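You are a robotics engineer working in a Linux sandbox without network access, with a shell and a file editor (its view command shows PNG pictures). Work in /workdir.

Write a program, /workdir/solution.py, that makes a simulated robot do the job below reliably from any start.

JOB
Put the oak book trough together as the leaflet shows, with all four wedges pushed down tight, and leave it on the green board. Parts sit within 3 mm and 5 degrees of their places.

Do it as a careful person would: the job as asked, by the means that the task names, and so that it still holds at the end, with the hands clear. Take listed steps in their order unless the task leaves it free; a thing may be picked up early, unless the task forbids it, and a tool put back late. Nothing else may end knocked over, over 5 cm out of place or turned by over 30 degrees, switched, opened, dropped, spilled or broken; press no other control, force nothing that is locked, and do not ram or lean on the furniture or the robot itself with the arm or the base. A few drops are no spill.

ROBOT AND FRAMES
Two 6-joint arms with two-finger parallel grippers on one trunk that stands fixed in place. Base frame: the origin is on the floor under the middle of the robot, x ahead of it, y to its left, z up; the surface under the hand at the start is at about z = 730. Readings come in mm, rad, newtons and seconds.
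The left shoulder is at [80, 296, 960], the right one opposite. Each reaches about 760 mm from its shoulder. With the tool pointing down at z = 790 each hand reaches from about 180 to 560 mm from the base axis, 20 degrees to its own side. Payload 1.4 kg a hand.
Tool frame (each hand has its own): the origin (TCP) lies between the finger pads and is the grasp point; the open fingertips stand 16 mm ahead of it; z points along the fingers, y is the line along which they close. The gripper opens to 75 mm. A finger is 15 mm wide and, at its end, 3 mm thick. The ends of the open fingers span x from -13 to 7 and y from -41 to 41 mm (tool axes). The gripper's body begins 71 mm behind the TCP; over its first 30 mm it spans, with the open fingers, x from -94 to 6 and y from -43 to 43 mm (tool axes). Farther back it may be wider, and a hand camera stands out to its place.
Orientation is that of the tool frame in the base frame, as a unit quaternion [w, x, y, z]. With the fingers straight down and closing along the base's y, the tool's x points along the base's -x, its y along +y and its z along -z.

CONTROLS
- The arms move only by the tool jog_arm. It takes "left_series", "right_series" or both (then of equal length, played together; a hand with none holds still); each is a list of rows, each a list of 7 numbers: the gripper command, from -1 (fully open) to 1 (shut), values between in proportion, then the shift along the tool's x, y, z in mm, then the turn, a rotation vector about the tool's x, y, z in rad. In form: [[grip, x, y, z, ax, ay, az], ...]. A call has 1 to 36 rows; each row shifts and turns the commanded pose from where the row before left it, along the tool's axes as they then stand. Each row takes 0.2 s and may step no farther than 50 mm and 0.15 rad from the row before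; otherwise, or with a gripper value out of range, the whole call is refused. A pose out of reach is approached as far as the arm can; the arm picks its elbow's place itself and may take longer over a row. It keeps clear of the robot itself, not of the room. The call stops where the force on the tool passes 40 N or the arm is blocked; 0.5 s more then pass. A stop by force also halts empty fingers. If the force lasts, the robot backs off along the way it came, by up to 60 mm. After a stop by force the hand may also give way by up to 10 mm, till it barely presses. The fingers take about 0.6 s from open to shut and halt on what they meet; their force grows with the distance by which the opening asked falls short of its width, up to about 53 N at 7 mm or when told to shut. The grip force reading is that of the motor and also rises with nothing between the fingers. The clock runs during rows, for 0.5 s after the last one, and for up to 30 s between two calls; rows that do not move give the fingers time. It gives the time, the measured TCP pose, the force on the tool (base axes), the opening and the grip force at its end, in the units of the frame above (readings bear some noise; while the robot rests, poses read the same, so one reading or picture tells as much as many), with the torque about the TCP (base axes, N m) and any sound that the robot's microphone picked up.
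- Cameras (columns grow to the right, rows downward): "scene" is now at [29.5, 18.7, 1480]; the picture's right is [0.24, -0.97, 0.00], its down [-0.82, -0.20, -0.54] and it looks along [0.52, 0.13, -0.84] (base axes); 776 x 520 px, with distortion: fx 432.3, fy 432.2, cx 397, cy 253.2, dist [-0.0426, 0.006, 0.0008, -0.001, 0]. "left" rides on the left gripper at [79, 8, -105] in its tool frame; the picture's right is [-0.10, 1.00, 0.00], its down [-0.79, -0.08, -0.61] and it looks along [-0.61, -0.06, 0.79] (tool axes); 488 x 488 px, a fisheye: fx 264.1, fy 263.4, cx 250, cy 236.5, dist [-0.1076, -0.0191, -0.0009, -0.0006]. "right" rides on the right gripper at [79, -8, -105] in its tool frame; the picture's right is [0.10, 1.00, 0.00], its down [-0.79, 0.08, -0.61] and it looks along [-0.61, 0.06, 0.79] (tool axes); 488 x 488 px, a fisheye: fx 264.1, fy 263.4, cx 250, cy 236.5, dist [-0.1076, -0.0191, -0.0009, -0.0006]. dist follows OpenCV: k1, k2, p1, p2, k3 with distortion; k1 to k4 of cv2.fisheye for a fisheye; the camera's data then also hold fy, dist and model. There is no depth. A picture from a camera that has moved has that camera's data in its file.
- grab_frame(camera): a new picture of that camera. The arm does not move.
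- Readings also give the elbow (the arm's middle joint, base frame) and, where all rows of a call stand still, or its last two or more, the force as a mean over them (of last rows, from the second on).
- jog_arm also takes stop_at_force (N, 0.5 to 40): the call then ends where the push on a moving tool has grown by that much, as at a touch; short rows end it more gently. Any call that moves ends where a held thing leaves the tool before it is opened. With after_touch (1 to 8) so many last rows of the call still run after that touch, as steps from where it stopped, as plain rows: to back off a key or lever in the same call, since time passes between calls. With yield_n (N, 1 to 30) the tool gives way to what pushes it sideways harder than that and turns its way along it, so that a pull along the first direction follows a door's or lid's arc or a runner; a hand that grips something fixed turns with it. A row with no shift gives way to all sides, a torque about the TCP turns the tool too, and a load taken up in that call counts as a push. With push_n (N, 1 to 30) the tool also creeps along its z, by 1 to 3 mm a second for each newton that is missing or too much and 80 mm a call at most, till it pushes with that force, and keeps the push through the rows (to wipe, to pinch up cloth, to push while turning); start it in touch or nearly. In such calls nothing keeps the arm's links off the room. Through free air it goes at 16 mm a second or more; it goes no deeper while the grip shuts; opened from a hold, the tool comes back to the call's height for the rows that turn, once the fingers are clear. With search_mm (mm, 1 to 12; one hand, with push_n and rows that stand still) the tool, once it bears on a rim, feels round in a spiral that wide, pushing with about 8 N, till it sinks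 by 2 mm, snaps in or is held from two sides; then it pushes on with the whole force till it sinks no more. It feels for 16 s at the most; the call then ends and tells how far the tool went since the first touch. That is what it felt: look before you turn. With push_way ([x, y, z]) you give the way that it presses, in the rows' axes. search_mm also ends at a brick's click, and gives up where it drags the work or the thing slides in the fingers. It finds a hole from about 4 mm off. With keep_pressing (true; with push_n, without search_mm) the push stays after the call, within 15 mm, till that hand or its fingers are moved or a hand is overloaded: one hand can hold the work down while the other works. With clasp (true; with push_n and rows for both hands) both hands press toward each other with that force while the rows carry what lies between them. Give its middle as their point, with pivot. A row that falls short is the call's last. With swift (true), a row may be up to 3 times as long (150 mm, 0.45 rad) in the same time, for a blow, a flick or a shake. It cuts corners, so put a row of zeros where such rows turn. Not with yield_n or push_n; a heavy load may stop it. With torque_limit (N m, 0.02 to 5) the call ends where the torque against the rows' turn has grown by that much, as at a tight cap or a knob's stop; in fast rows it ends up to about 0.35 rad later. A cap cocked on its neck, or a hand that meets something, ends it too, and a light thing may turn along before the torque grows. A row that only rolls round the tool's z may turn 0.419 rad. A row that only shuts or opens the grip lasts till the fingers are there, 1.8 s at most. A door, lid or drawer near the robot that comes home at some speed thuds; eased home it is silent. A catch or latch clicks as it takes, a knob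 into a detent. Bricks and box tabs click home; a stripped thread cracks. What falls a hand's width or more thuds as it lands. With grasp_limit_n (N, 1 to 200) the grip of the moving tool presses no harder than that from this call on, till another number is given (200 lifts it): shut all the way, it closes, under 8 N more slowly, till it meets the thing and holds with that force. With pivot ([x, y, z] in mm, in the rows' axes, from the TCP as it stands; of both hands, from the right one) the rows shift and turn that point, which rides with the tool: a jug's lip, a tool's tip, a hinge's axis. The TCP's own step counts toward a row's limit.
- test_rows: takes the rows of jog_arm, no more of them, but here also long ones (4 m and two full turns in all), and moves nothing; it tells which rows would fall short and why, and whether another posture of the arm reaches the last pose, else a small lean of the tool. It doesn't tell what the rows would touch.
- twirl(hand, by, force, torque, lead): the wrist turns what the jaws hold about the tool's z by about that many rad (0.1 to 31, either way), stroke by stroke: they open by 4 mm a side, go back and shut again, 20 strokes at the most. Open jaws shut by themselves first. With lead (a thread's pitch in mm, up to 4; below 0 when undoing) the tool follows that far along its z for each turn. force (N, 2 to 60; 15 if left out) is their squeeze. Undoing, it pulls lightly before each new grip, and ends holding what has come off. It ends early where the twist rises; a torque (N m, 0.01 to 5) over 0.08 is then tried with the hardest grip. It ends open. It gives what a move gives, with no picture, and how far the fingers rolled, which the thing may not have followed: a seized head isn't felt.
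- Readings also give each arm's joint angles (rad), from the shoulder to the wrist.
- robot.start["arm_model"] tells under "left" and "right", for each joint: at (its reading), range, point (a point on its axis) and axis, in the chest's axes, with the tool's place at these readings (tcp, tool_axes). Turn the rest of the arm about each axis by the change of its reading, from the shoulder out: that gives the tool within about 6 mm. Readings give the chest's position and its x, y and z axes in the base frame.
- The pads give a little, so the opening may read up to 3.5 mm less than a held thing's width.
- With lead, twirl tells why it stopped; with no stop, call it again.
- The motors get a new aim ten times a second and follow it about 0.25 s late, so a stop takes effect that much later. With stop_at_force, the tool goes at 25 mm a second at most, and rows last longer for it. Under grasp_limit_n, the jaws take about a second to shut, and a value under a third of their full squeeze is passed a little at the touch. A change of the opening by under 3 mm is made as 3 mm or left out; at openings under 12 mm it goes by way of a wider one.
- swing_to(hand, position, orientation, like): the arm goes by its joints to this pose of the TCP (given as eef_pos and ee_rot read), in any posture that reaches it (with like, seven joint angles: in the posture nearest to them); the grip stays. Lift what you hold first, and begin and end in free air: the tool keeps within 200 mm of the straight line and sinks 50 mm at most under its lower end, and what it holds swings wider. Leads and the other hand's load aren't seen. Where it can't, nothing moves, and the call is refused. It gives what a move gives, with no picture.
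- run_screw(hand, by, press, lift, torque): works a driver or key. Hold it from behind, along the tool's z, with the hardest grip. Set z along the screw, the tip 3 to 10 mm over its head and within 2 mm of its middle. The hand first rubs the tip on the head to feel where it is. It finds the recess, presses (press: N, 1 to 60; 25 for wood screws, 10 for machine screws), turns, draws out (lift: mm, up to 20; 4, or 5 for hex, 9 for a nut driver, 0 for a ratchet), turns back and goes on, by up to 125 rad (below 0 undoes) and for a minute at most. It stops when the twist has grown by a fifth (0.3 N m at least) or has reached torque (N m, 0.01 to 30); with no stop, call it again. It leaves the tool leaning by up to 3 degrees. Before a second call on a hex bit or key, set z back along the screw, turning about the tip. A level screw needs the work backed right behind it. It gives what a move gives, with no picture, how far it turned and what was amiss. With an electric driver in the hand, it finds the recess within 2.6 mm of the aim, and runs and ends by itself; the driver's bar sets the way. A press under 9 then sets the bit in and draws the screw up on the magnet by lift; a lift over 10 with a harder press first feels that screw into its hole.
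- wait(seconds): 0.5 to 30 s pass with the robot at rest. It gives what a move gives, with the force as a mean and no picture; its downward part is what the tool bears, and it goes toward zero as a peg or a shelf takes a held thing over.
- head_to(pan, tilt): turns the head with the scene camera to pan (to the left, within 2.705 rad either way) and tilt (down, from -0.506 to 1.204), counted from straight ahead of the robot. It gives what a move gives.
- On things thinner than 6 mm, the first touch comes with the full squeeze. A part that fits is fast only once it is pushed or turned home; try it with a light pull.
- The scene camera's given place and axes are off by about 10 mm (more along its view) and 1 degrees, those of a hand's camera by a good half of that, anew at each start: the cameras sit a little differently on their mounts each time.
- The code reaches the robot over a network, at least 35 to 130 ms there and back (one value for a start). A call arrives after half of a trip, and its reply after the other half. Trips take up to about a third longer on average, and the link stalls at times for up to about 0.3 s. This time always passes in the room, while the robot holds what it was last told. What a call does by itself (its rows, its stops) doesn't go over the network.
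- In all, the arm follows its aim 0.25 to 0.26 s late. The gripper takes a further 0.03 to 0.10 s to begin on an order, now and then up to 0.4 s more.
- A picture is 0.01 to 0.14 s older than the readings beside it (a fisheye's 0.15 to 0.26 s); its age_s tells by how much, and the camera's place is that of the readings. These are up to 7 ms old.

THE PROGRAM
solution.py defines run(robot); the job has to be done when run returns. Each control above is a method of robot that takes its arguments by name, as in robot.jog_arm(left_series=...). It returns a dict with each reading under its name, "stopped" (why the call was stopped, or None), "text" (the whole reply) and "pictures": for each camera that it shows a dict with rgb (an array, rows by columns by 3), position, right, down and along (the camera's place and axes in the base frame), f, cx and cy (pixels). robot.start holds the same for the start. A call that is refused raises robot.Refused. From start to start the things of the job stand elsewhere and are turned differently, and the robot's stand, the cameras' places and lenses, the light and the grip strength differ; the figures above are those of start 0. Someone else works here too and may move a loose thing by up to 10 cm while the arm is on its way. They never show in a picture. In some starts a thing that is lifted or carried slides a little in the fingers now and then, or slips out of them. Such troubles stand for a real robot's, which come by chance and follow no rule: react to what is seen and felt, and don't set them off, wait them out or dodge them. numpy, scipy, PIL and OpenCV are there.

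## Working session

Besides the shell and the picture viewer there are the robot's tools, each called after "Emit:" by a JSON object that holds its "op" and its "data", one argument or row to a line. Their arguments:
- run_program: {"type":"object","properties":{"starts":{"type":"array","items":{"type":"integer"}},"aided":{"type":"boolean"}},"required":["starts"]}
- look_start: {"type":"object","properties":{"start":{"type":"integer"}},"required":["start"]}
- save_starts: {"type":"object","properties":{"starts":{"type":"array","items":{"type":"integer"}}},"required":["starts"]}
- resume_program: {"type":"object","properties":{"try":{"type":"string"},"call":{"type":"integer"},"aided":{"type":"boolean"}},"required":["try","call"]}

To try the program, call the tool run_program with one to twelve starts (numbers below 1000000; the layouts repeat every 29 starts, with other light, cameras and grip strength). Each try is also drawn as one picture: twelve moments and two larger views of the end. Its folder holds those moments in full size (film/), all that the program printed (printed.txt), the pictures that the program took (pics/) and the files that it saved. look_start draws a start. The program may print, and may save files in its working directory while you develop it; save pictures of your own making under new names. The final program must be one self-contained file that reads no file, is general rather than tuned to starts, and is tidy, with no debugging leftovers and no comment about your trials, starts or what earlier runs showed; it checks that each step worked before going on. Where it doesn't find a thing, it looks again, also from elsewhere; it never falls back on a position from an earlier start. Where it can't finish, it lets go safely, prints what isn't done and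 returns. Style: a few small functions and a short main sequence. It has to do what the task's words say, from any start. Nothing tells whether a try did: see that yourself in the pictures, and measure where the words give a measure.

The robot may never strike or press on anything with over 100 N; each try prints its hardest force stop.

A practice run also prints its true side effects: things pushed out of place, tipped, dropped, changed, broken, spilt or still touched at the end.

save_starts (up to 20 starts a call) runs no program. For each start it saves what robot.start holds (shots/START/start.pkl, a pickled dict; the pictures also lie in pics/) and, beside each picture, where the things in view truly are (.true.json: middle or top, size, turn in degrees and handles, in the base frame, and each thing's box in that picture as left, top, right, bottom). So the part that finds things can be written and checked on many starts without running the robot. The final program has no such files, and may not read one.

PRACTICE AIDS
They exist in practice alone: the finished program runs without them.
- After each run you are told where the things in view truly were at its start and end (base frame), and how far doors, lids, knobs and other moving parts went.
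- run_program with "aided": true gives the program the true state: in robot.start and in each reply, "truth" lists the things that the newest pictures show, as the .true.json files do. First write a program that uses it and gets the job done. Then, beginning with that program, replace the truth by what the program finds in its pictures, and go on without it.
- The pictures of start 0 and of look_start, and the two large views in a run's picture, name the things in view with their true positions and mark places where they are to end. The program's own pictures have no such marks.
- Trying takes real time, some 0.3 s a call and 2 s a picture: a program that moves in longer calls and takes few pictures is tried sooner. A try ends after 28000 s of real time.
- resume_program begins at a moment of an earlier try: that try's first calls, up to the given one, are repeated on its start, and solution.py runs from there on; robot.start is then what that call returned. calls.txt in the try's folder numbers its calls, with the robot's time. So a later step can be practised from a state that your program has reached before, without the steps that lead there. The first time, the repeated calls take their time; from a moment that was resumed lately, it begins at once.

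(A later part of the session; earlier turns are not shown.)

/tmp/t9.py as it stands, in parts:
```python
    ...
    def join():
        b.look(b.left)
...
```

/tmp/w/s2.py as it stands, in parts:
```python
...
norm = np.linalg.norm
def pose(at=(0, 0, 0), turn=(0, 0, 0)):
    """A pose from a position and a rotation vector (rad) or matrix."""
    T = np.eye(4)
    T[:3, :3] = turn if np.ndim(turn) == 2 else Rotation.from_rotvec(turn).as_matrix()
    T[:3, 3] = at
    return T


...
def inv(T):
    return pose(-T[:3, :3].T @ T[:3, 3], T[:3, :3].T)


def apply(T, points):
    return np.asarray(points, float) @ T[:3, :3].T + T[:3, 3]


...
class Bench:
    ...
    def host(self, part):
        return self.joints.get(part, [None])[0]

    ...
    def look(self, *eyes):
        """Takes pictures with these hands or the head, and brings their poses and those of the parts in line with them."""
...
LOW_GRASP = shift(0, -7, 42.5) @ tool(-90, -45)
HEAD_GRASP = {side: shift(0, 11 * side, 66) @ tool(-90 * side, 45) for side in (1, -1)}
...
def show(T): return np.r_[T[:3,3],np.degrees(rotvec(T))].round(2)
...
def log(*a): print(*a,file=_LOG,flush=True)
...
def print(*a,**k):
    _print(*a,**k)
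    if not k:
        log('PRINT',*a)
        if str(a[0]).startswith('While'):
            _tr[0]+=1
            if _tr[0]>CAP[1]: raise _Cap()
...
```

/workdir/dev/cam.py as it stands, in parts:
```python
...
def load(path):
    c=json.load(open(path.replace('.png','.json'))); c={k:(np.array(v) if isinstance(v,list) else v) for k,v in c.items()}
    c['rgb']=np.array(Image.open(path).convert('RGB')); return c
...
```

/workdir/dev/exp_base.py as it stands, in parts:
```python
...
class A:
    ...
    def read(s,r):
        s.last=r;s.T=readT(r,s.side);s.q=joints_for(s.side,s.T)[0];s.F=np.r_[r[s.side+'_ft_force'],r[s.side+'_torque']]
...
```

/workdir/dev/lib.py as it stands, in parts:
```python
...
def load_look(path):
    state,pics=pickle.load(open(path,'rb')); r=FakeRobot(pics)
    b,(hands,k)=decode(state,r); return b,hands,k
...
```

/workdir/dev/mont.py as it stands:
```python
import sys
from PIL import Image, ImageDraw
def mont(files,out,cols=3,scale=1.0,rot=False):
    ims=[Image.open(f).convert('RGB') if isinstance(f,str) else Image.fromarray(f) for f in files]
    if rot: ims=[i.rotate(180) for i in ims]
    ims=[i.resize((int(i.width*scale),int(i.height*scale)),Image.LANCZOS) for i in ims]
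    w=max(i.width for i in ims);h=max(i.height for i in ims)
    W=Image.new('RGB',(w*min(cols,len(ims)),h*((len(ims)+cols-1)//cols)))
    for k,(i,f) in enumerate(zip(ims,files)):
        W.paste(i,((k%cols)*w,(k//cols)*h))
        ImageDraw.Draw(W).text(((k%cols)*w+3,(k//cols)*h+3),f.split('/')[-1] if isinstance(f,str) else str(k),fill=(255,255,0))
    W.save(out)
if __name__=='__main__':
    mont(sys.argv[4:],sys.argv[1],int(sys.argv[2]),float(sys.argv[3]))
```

```bash
cd /workdir; cat > /tmp/brief.sh <<'E'
#!/bin/bash
# brief.sh rundir : coarse log
grep -v "^  look\|misfit\|choose\|^       \|^take\|^lift\|^release\|^park\|^feed\|^put_down" $1/log.txt | cut -c1-150
E
chmod +x /tmp/brief.sh; for k in 40 41 42 43 44 45 46 47 48 49 50 51; do echo $k $(grep checkpoint runs/030_start$k/log.txt | awk '{printf "%s:%d ",$2,$4}'); done; grep -n "gauge" runs/030_start*/log.txt | cut -c10-120 | head -70
```

```text
40 1:161 2:318 3:403 4:538 5:1077 6:1134
41 1:100 2:281 3:327 4:414 5:525 6:666 7:722 8:781 9:839 10:896 11:955
42 1:117 2:252 3:419 4:453 5:480 6:580
43 1:99 2:266 3:876 4:907 5:929 6:1039
44 1:117 2:536
45 1:97 2:310
46 1:154 2:304 3:387 4:550 5:722 6:875 7:932
47 1:281 2:566 3:668 4:793 5:1039 6:1074
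48 1:110 2:265 3:307 4:356 5:404 6:439
49 1:98 2:269 3:358 4:497 5:526 6:714 7:763 8:814 9:865 10:916 11:966
50 1:112 2:293 3:341 4:383 5:426 6:469 7:505
51 1:92 2:297 3:339 4:377 5:419 6:466
start40/log.txt:159:    gauge -0.1 0.93/54 [-0.14 -0.47 -0.09 -2.3   0.34  1.67]
start40/log.txt:275:    gauge -3.1 1.00/21 [-0.27 -0.2  -3.06 -0.57  0.87  0.4 ]
start41/log.txt:133:    gauge 8.7 0.77/49 [-0.27  2.4   8.68 -5.21  0.07  0.52]
start41/log.txt:139:    gauge 8.4 0.89/44 [-0.12  2.25  8.43 -5.45  0.65  0.31]
start41/log.txt:153:    gauge 1.5 0.86/49 [ 0.12  1.51  1.52 -4.98 -0.76  0.76]
start41/log.txt:256:    gauge -4.3 0.92/52 [-0.62 -1.84 -4.32 -2.47 -0.08  0.  ]
start43/log.txt:137:    gauge -1.1 1.00/27 [-0.63 -1.68 -1.12 -1.3   1.81 -2.38]
start43/log.txt:540:    gauge 1.6 0.79/48 [ 0.08 -0.51  1.59 -1.15 -1.69  0.86]
start44/log.txt:208:    gauge 20.8 1.00/39 [-1.5   1.89 20.76 -7.71 -3.17  3.41]
start44/log.txt:214:    gauge 15.8 1.00/34 [-0.39  1.08 15.83 -7.61 -2.44  3.  ]
start44/log.txt:246:    gauge 7.1 0.39/41 [  1.05  -0.21   7.1  -12.9    1.9    3.1 ]
start44/log.txt:249:    gauge 6.5 0.13/47 [  0.31  -1.24   6.53 -12.96   1.92   3.  ]
start44/log.txt:252:    gauge 27.6 0.24/50 [  0.75   3.13  27.64 -11.83   1.71   3.01]
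start45/log.txt:152:    gauge 3.1 0.59/37 [ 0.49 -2.85  3.08 -5.2  -1.47  2.7 ]
start45/log.txt:158:    gauge 10.0 0.50/40 [ 0.21 -1.38 10.02 -5.21 -1.41  2.69]
start45/log.txt:161:    gauge 12.3 0.53/36 [ 0.19 -1.44 12.29 -5.69 -1.45  2.7 ]
start46/log.txt:153:    gauge 0.7 0.79/50 [-0.38  1.33  0.69 -3.52  0.25  0.17]
start46/log.txt:274:    gauge -1.5 0.87/51 [-0.45  1.95 -1.48 -0.24  0.94  0.39]
start47/log.txt:236:    gauge -0.3 0.91/52 [-0.25  2.04 -0.29 -1.33 -0.32  0.59]
start47/log.txt:349:    gauge -1.3 0.91/56 [-0.4   2.05 -1.33 -1.46  1.03 -0.11]
start48/log.txt:132:    gauge 11.6 0.97/36 [ 0.04  1.03 11.58 -3.53 -1.01  2.72]
start48/log.txt:138:    gauge 13.3 1.00/35 [ 0.22  1.   13.27 -3.67 -0.63  2.55]
start48/log.txt:155:    gauge 11.5 0.94/49 [-0.17 -0.56 11.49 -2.47  0.08  0.76]
start48/log.txt:161:    gauge 11.5 1.00/30 [-0.08 -0.58 11.54 -2.35  0.19  0.58]
start48/log.txt:178:    gauge 11.5 1.00/34 [-0.03  0.89 11.54 -3.94 -1.19 -0.3 ]
start48/log.txt:184:    gauge 12.6 1.00/35 [ 0.    0.84 12.6  -4.11 -1.1  -0.33]
start48/log.txt:201:    gauge 10.1 1.00/16 [ 0.14 -1.34 10.08 -2.44 -0.08  1.14]
start48/log.txt:207:    gauge 11.0 1.00/16 [ 0.03 -1.37 10.99 -2.4  -0.28  1.34]
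start48/log.txt:222:    gauge 22.4 1.00/26 [ 0.09 -0.34 22.44 -1.8  -0.58  1.14]
start48/log.txt:228:    gauge 8.0 0.94/45 [ 0.21 -0.75  8.01 -2.09 -0.49  0.29]
start49/log.txt:124:    gauge -1.1 0.82/55 [-0.46 -1.01 -1.08 -0.35 -0.44  0.07]
start49/log.txt:234:    gauge 3.9 0.70/55 [ 0.35 -0.1   3.87 -1.79 -1.15  0.37]
start49/log.txt:240:    gauge 3.9 0.78/49 [ 0.3  -0.1   3.95 -1.7  -1.28  0.23]
start49/log.txt:252:    gauge -3.6 0.68/46 [-0.35 -0.76 -3.56  0.18 -0.    0.43]
start50/log.txt:140:    gauge 15.1 1.00/38 [-0.14  0.41 15.08 -3.42 -0.41  1.61]
start50/log.txt:146:    gauge 14.1 0.92/50 [ 0.02  0.47 14.07 -3.54 -0.21  1.42]
start50/log.txt:163:    gauge 15.1 0.87/52 [-0.17  1.32 15.06 -2.53 -0.72 -0.98]
start50/log.txt:169:    gauge 13.5 1.00/34 [-0.3   1.06 13.53 -1.96 -1.4  -3.34]
start50/log.txt:185:    gauge 15.6 0.97/37 [ 0.36  1.48 15.65 -1.5   0.55  0.53]
start50/log.txt:191:    gauge 11.3 0.90/46 [ 0.33  1.24 11.33 -1.39  0.68  0.43]
start50/log.txt:208:    gauge 14.6 0.97/38 [ 0.28  1.34 14.63 -1.8   0.05  0.91]
start50/log.txt:214:    gauge 11.2 0.97/36 [ 0.5   1.09 11.18 -1.85  0.49  0.68]
start50/log.txt:231:    gauge 15.4 0.98/41 [-0.    2.38 15.37 -2.77 -0.19  0.38]
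start50/log.txt:237:    gauge 12.0 0.97/35 [-0.15  1.57 12.03 -2.69 -0.5  -0.28]
start50/log.txt:252:    gauge 12.5 0.97/39 [ 0.15  1.57 12.47 -2.43  0.24 -1.01]
start51/log.txt:153:    gauge 16.2 0.95/52 [-0.06  1.47 16.25 -3.05 -0.52  1.88]
start51/log.txt:159:    gauge 14.0 0.97/47 [-0.22  1.45 13.99 -3.16 -0.86  1.36]
start51/log.txt:176:    gauge 15.6 0.95/49 [-0.02  0.3  15.58 -1.81 -0.46  1.03]
start51/log.txt:182:    gauge 14.3 1.00/20 [-0.24  0.37 14.33 -1.97 -0.77  1.04]
start51/log.txt:198:    gauge 14.9 1.00/37 [ 0.06  1.52 14.91 -3.45 -1.67 -2.38]
start51/log.txt:204:    gauge 13.8 1.00/33 [-0.26  1.63 13.84 -3.66 -2.17 -2.91]
start51/log.txt:220:    gauge 15.2 0.97/34 [-0.33  0.36 15.17 -2.6  -0.57  0.82]
start51/log.txt:226:    gauge 14.3 0.97/45 [-0.44  0.39 14.33 -2.66 -0.92  0.4 ]
start51/log.txt:243:    gauge 14.6 1.00/38 [-0.39  1.69 14.64 -1.66 -0.79  0.66]
```

```bash
cd /workdir; sed -n 92,172p runs/030_start50/log.txt | cut -c1-170; grep -i "wedge" runs/030_start50/truth.txt | awk '$2>200 && $2<345' | cut -c1-120; grep "shelf\|trough end" runs/030_start50/truth.txt | awk '$2>200 && $2<345' | cut -c1-120
```

```text
  choose make_way  1.00 (0.0s)
  look 33 t=190 (0.6s) 0.95 r[-2.9  0.  -1.3 -0.2  0.7 -0.1] s0.92/166 r0.94/166 e0.96/80 e0.88/48 w0.85/33
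take left hand wedge
  look 34 t=196 (0.5s) 0.93 l[ 6.8  1.7 -2.7  0.  -0.7  0.5] s0.97/63 r0.95/111 e0.90/172 b0.80/41 w0.92/48 w0.95/21
       tilt 3.9 s L2.1 [ -8.  -11.6]
  look 35 t=199 (0.4s) 0.94 l[ 0.6  0.7 -0.8  0.2 -0.1  0. ] s0.97/37 r0.97/116 e0.93/188 b0.80/45 w0.98/61 w0.91/22
  look 36 t=205 (0.4s) 0.95 l[-0.9 -0.2  0.  -0.1  0.1 -0.1] s1.00/26 r0.94/121 e0.96/204 b0.71/48 w0.96/69 w1.00/26
  look 37 t=206 (0.4s) 0.94 l[-0.2  0.1 -0.2 -0.1 -0.   0.1] s1.00/27 r0.95/120 e0.93/207 b0.77/48 w0.96/67 w0.96/24
release right hand
  look 38 t=212 (0.5s) 0.86 r[ 0.9  0.4 -1.3  0.3 -0.3  0.9] s0.79/82 r0.84/67 e0.92/104 w0.65/23
       tilt 4.0 s L2.1 [ -8.  -11.6]
start_wedge left hand shelf
  choose make_way  1.00 (0.0s)
  look 39 t=221 (0.2s) 0.87 l[ 4.   1.9  0.8 -0.1  0.1 -0.2] s0.98/54 r0.90/94 e0.76/21 e0.88/228 b0.75/16 w0.94/66
       tilt 4.6 s L1.2 [-3.4 -8.6]
feed left hand
  look 40 t=223 (0.4s) 0.88 l[-1.6 -0.3  0.4 -0.1  0.  -0.1] s1.00/66 r0.71/94 e0.89/261 w0.89/56
       tilt 5.0 s L0.6 [-2.1 -6.6]
    misfit [-4.4   5.79  0.64  0.63  0.95 -0.36]
  look 41 t=230 (0.5s) 0.89 l[-1.3 -0.7  0.1 -0.1 -0.2  0. ] s1.00/69 r0.75/87 e0.91/266 w0.83/78
       tilt 5.1 s L0.5 [-0. -6.]
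    misfit [ 0.58  5.73  0.27  4.19 -0.94 -0.99]
  look 42 t=236 (0.6s) 0.88 l[-0.4  1.6 -0.1  0.1 -0.2  0.3] s0.97/71 r0.74/90 e0.93/267 w0.78/79
       tilt 6.9 s L0.3 [-1.4  2. ]
    misfit [ 0.33  6.08  0.41  5.23 -1.22 -1.4 ]
  look 43 t=242 (0.6s) 0.90 l[-0.4  0.8 -0.3 -0.  -0.1 -0.1] s0.99/71 r0.87/95 e0.92/263 w0.77/78
       tilt 7.6 s L0.3 [-1.7  5.4]
    misfit [-0.55  3.98 -0.98  3.94 -0.79 -1.26]
  look 44 t=249 (0.4s) 0.89 l[-0.3 -0.   0.  -0.1 -0.1 -0.1] s1.00/69 r0.86/93 e0.92/264 w0.69/78
       tilt 7.6 s L0.3 [-1.7  5.5]
    misfit [-0.56  3.92 -1.03  3.86 -0.79 -1.3 ]
  look 45 t=266 (0.4s) 0.93 l[-0.4  0.2 -0.   0.1  0.1 -0.2] s1.00/67 r0.90/80 e0.94/271 w0.94/53
       tilt 7.7 s L0.1 [-2.6  5.4]
    misfit [ 0.28  0.51 -9.48  1.11  0.33 -0.41]
  look 46 t=269 (0.4s) 0.90 l[-0.2  1.4  0.5 -0.1  0.1  0.3] s1.00/67 r0.78/73 e0.90/287 w0.89/38
       tilt 7.5 s L0.1 [-3.3  4.4] ws+1 24.7
drive left hand shelf
  look 47 t=276 (0.4s) 0.90 l[ 0.2  0.3 -0.  -0.1 -0.1  0.1] s0.98/66 r0.85/79 e0.87/286 w0.97/35
       tilt 7.7 s L0.2 [-4.5  5.2] ws+1 24.7
  look 48 t=282 (0.2s) 0.91 l[ 0.5  0.  -0.2  0.  -0.   0. ] s0.96/67 r0.88/80 e0.89/288 w0.91/32
       tilt 7.6 s L0.0 [-4.8  4.8] ws+1 24.6
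    misfit [ 0.35  0.98 24.65 -3.11  0.59  1.93]
  look 49 t=289 (0.4s) 0.92 l[-0.2 -0.1  0.3  0.   0.1 -0.2] s1.00/66 r0.81/78 e0.91/288 w1.00/25
       tilt 7.1 s L-0.1 [-5.5  2.7] ws+1 24.4
    misfit [ 0.4   0.88 24.41 -2.94  0.59  1.85]
release left hand
  look 50 t=293 (0.6s) 0.88 l[ 1.8 -0.2 -0.5  0.1 -0.3  0.2] s0.96/54 r0.79/84 e0.94/17 e0.88/242 w0.85/47
       tilt 5.6 s L0.7 [-5.7 -4.6] ws+1 23.6
    gauge 15.1 1.00/38 [-0.14  0.41 15.08 -3.42 -0.41  1.61]
checkpoint 2 t= 293.4
fasten left hand shelf
take left hand wedge
  look 51 t=298 (0.5s) 0.86 l[-0.3 -0.6 -0.2 -0.1  0.3 -0.3] s0.98/51 r0.76/90 e0.94/17 e0.89/225 w0.84/38
       tilt 5.2 s L1.1 [-4.6 -6.5] ws+1 15.1
    gauge 14.1 0.92/50 [ 0.02  0.47 14.07 -3.54 -0.21  1.42]
  look 52 t=300 (0.3s) 0.93 l[-1.3  0.5  0.7 -0.   0.1  0.1] s1.00/59 r0.91/80 e0.95/258 w0.90/48
  look 53 t=306 (0.5s) 0.91 l[ 0.2 -1.   0.2  0.3 -0.1  0. ] s0.88/68 r0.83/72 e0.94/288 w0.80/55
  look 54 t=308 (0.7s) 0.90 l[-0.6 -0.  -0.1 -0.2 -0.   0.1] s0.85/68 r0.80/74 e0.93/285 w0.86/57
  look 55 t=315 (0.6s) 0.88 l[-0.3  0.3 -0.3 -0.1  0.1  0.1] s0.70/67 r0.79/75 e0.91/281 w0.96/54
drive left hand shelf
  look 56 t=324 (0.2s) 0.92 l[-0.  -0.5  0.5 -0.  -0.1 -0.1] s1.00/63 r0.91/82 e0.93/259 w0.85/41
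       tilt 4.4 s L1.4 [-5.8 -9.9] ws+1 25.1
  look 57 t=330 (0.2s) 0.93 l[ 0.6  2.  -0.1 -0.1  0.1  0. ] s0.98/63 r0.95/82 e0.93/259 w0.98/41
       tilt 4.2 s L1.7 [ -5.7 -10.5] ws+1 25.1
    misfit [ 0.04  3.23 25.07 -3.02  0.87  1.92]
  look 58 t=337 (0.2s) 0.93 l[ 0.   0.1  0.1  0.   0.  -0. ] s1.00/63 r0.92/85 e0.95/258 w0.93/41
       tilt 4.1 s L2.0 [ -5.1 -10.9] ws+1 25.2
    misfit [-0.03  3.28 25.16 -2.78  0.95  1.8 ]
release left hand
  look 59 t=341 (0.5s) 0.90 l[ 1.6 -1.5 -0.8  0.1  0.1 -0.2] s1.00/52 r0.72/92 e1.00/20 e0.92/235 w0.85/48 w1.00/11
       tilt 4.0 s L2.1 [ -5.3 -11.1] ws+1 23.6
    gauge 15.1 0.87/52 [-0.17  1.32 15.06 -2.53 -0.72 -0.98]
checkpoint 3 t= 341.4
fasten left hand shelf
take left hand wedge
  look 60 t=346 (0.5s) 0.86 l[ 0.4  1.2 -0.1  0.  -0.3  0.1] s1.00/46 r0.82/89 e0.96/23 e0.84/227 b0.73/11 w1.00/34 w1.00/12
       tilt 3.9 s L2.0 [ -6.4 -11.7] ws+1 13.5
    gauge 13.5 1.00/34 [-0.3   1.06 13.53 -1.96 -1.4  -3.34]
  look 61 t=349 (0.2s) 0.92 l[-0.9 -0.4  0.4  0.1  0.2  0. ] s0.98/61 r0.92/77 e0.93/263 w0.92/37
  look 62 t=358 (0.3s) 0.90 l[-0.4  0.6  0.3 -0.1  0.1  0. ] s0.99/69 r0.86/73 e0.88/293 w0.81/54
  look 63 t=360 (0.2s) 0.93 l[-0.6  0.1 -0.3 -0.   0.1 -0.1] s1.00/69 r0.88/72 e0.94/293 w0.88/50
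39 220.9 dark wedge [473. 251. 841.] [17.0, 8.0, 64.0] -90.0
40 223.2 dark wedge [469. 227. 826.] [17.0, 8.0, 64.0] -91.0
41 229.5 dark wedge [473. 221. 826.] [17.0, 8.0, 64.0] -91.0
42 235.9 dark wedge [472. 218. 826.] [17.0, 8.0, 64.0] -92.0
43 242.3 dark wedge [472. 216. 825.] [17.0, 8.0, 64.0] -91.0
45 266.5 dark wedge [474. 215. 815.] [17.0, 8.0, 64.0] -90.0
46 269.1 dark wedge [474. 215. 804.] [17.0, 8.0, 64.0] -90.0
48 282.3 dark wedge [475. 215. 804.] [17.0, 8.0, 64.0] -88.0
50 293.4 dark wedge [474. 219. 803.] [17.0, 8.0, 64.0] -90.0
56 323.9 dark wedge [475. 218. 803.] [17.0, 8.0, 64.0] -88.0
56 323.9 dark wedge [ 503. -278.  777.] [17.0, 8.0, 64.0] -99.0
57 330.4 dark wedge [475. 217. 803.] [17.0, 8.0, 64.0] -88.0
42 235.9 trough shelf [474.  87. 767.] [328.0, 58.0, 18.0] -90.0
42 235.9 trough end [495. 202. 809.] [18.0, 140.0, 135.0] -91.0
43 242.3 trough shelf [474.  85. 767.] [328.0, 58.0, 18.0] -90.0
43 242.3 trough end [495. 200. 809.] [18.0, 140.0, 135.0] -90.0
45 266.5 trough shelf [474.  82. 767.] [328.0, 58.0, 18.0] -90.0
45 266.5 trough end [495. 197. 809.] [18.0, 140.0, 135.0] -90.0
46 269.1 trough end [495. 198. 809.] [18.0, 140.0, 135.0] -90.0
46 269.1 trough end [ 509. -216.  808.] [18.0, 140.0, 135.0] -90.0
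47 275.7 trough shelf [475.  82. 767.] [328.0, 58.0, 18.0] -90.0
48 282.3 trough shelf [475.  81. 767.] [328.0, 58.0, 18.0] -90.0
56 323.9 trough end [495. 200. 808.] [18.0, 140.0, 135.0] -89.0
58 336.9 trough end [496. 199. 808.] [18.0, 140.0, 135.0] -89.0
```

```bash
cd /workdir; cat > dev/werr.py <<'E'
# werr.py rundir n0 n1 : estimate minus truth (base axes), re-running each look
exec(open('/workdir/dev/lib.py').read())
import re
NAMES={'trough shelf':'shelf','trough rail':'rail','trough end':'end','dark wedge':'wedge','wedge block':'block'}
CEN={'shelf':(0,0,0),'rail':(0,0,0),'end':(0,0,67.5),'wedge':(0,0,32),'block':(0,0,15)}
def truth(d):
    out=[]
    for l in open(d+'/truth.txt'):
        m=re.match(r'(\d+) (\S+) (.*?) \[(.*?)\] \[.*?\] (\S+)',l)
        if m and m[3] in NAMES: out.append((int(m[1]),NAMES[m[3]],np.array(m[4].split(),float),float(m[5])))
    return out
def true_of(tr,n,p):
    c=apply(p.T,CEN[p.name]); o=[(k,x,y) for k,nm,x,y in tr if k<=n and nm==p.name and norm(x-c)<(19 if p.name=='wedge' else 40)]
    if not o: return None,None,c
    k=o[-1][0]; o=min((q for q in o if q[0]==k),key=lambda q:norm(q[1]-c)); return o[0],o[1],c
if __name__=='__main__':
    d=sys.argv[1]; tr=truth(d)
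    for n in range(int(sys.argv[2]),int(sys.argv[3])+1):
        try: b,hands,k=load_look('%s/k%03d.pkl'%(d,n))
        except FileNotFoundError: continue
        b.look(*hands); s='%d %s'%(n,''.join(h.name[0] for h in hands))
        ws=[w for w in b.wedges if b.host(w) is not b.block]
        for p in [b.shelf,b.ends[0]]+ws:
            k,x,c=true_of(tr,n,p)
            if x is not None: s+=' %s%s%s'%(p.name[0],'*' if k==n else ' ',(c-x).round(1))
        for h in b.hands:
            if h.load in b.wedges: s+=' | %s hold %s'%(h.side[0],show(inv(h.load.T)@h.T@inv(pose(turn=(HEAD_GRASP[h.sign] if h is b.left or len(b.joints)>6 else LOW_GRASP)[:3,:3]))).round(1))
        print(s)
E
python3 dev/werr.py runs/030_start50 29 52
```

```text
29 r s [ 16.3 -13.7  -1.6] e [ 15.4 -13.6  -2.2] | r hold [-0.5 -7.1 43.4  0.9  0.1 -0.3]
30 l s*[ 17.3 -12.4  -0.3] e*[ 16.5 -12.9  -0.9] | r hold [-0.5 -7.1 43.4  0.9  0.1 -0.3]
31 l s*[ 17.4 -14.3  -0.6] e*[ 16.7 -13.8   0.1] | r hold [-0.5 -7.1 43.4  0.9  0.1 -0.3]
32 l s*[ 16.9 -12.7   0.1] e*[ 16.5 -13.7  -1. ] | r hold [-0.5 -7.1 43.4  0.9  0.1 -0.3]
33 r s [ 16.3 -12.7   0. ] e [17.7 -9.4 -1. ] | r hold [-0.2 -6.9 43.4  0.8  0.3 -0.5]
34 l s [ 16.  -12.4  -0. ] e [15.4 -9.2 -0.8] | r hold [-0.2 -6.8 43.4  0.7  0.3 -0.4]
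35 l s [ 15.9 -12.5  -0. ] e [15.3 -9.3 -0.7] | r hold [-0.2 -6.9 43.3  0.8  0.3 -0.4]
36 l s [ 15.9 -12.4  -0.1] e [15.2 -9.2 -0.7] | r hold [-0.2 -6.9 43.3  0.9  0.3 -0.4]
37 l s [ 15.9 -12.4  -0.1] e [15.3 -9.3 -0.6] | r hold [-0.2 -6.9 43.3  1.   0.3 -0.4]
38 r s [ 15.9 -12.9  -0.1] e [15.1 -9.8 -0.6] | l hold [-0.  10.5 66.   0.4 -0.2  0.2]
39 l s [ 15.5 -12.2  -0.1] e [ 16.8 -11.   -0.5] | l hold [ 0.  10.1 66.7 -0.2 -0.1  0.4]
40 l s [ 15.6 -12.1  -0.1] e [ 16.6 -11.7  -0.6] | l hold [ 0.1 10.  67.1 -0.4 -0.1  0.4]
41 l s [ 15.4 -12.2  -0.1] e [ 15.7 -12.   -0.5] w*[16.1 -7.  -0.7] | l hold [ 0.2  8.  66.5 -4.   0.8  0.2]
42 l s*[ 15.  -11.7  -0.2] e*[ 15.1 -11.5  -0.4] w*[16.1 -5.  -0.3] | l hold [ 0.1  7.2 66.1 -5.4  1.   0.4]
43 l s*[ 14.9 -10.7  -0.3] e*[ 14.7 -10.7  -0.5] w*[15.1 -5.4 -0.6] | l hold [ 0.2  8.2 66.3 -4.5  0.9  0.4]
44 l s [ 14.7 -10.9  -0.3] e [ 14.5 -11.   -0.5] w [15.  -5.7 -0.6] | l hold [ 0.2  8.2 66.4 -4.6  0.9  0.4]
45 l s*[14.7 -8.9 -0.2] e*[14.6 -9.2 -0.4] w*[14.7 -8.1 -1.2] | l hold [ 0.3 12.2 66.8 -4.5  0.3  0.5]
46 l s [14.6 -9.  -0.2] e*[ 14.5 -10.1  -0.4] w*[14.6 -8.1 -0.9] | l hold [ 0.3 12.3 66.5 -4.4  0.3  0.6]
47 l s*[13.7 -9.1 -0.2] e [ 14.9 -10.3  -0.4] w [15.1 -8.2 -0.9] | l hold [ 0.3 12.3 66.5 -4.3  0.3  0.6]
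48 l s*[13.8 -8.3 -0.3] e [ 15.1 -10.5  -0.4] w*[14.3 -8.5 -1. ] | l hold [ 0.3 12.3 66.6 -4.4  0.3  0.6]
49 l s [13.9 -8.4 -0.2] e [ 15.1 -10.4  -0.4] w [14.3 -8.7 -1.3] | l hold [ 0.3 12.3 66.7 -4.4  0.3  0.6]
50 l s [13.8 -7.8 -0.2] e [15.2 -8.2 -0.3] w [13.9 -7.8 -2.1]
51 l s [13.8 -7.9 -0.2] e [15.3 -7.8 -0.4]
52 l s [13.8 -7.9 -0.1] e [15.2 -7.7 -0.4] w [14.1 -7.3 -7.1]
```

```bash
cd /workdir; cat /tmp/v.py; d=runs/030_start50; python3 dev/mont.py /tmp/a.png 3 0.6 $d/v033_right.jpg $d/v036_left.jpg $d/v039_left.jpg $d/v044_left.jpg $d/v047_left.jpg $d/v050_left.jpg
```

```text
exec(open('/workdir/dev/lib.py').read())
def around(b,hands,point,half=60,scale=5):
    ims=[]
    for h in hands:
        v=b.view(h.camera); px=v.project(np.array([point]))[0][0].astype(int)
        x0=int(np.clip(px[0]-half,0,488-2*half)); y0=int(np.clip(px[1]-half,0,488-2*half))
        im=overlay(v,[b.board]+b.parts,b.blockers(),scale,(x0,y0,x0+2*half,y0+2*half))
        ims.append(np.ascontiguousarray(im[::-1,::-1]))
    return ims
if __name__=='__main__':
    ims=[]
    for n in sys.argv[3:]:
        b,hands,k=load_look('/workdir/runs/%s/k%03d.pkl'%(sys.argv[1],int(n))); b.look(*hands)
        ims+=around(b,hands,eval(sys.argv[2]))
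    mont(ims,'/tmp/a.png',2)
```

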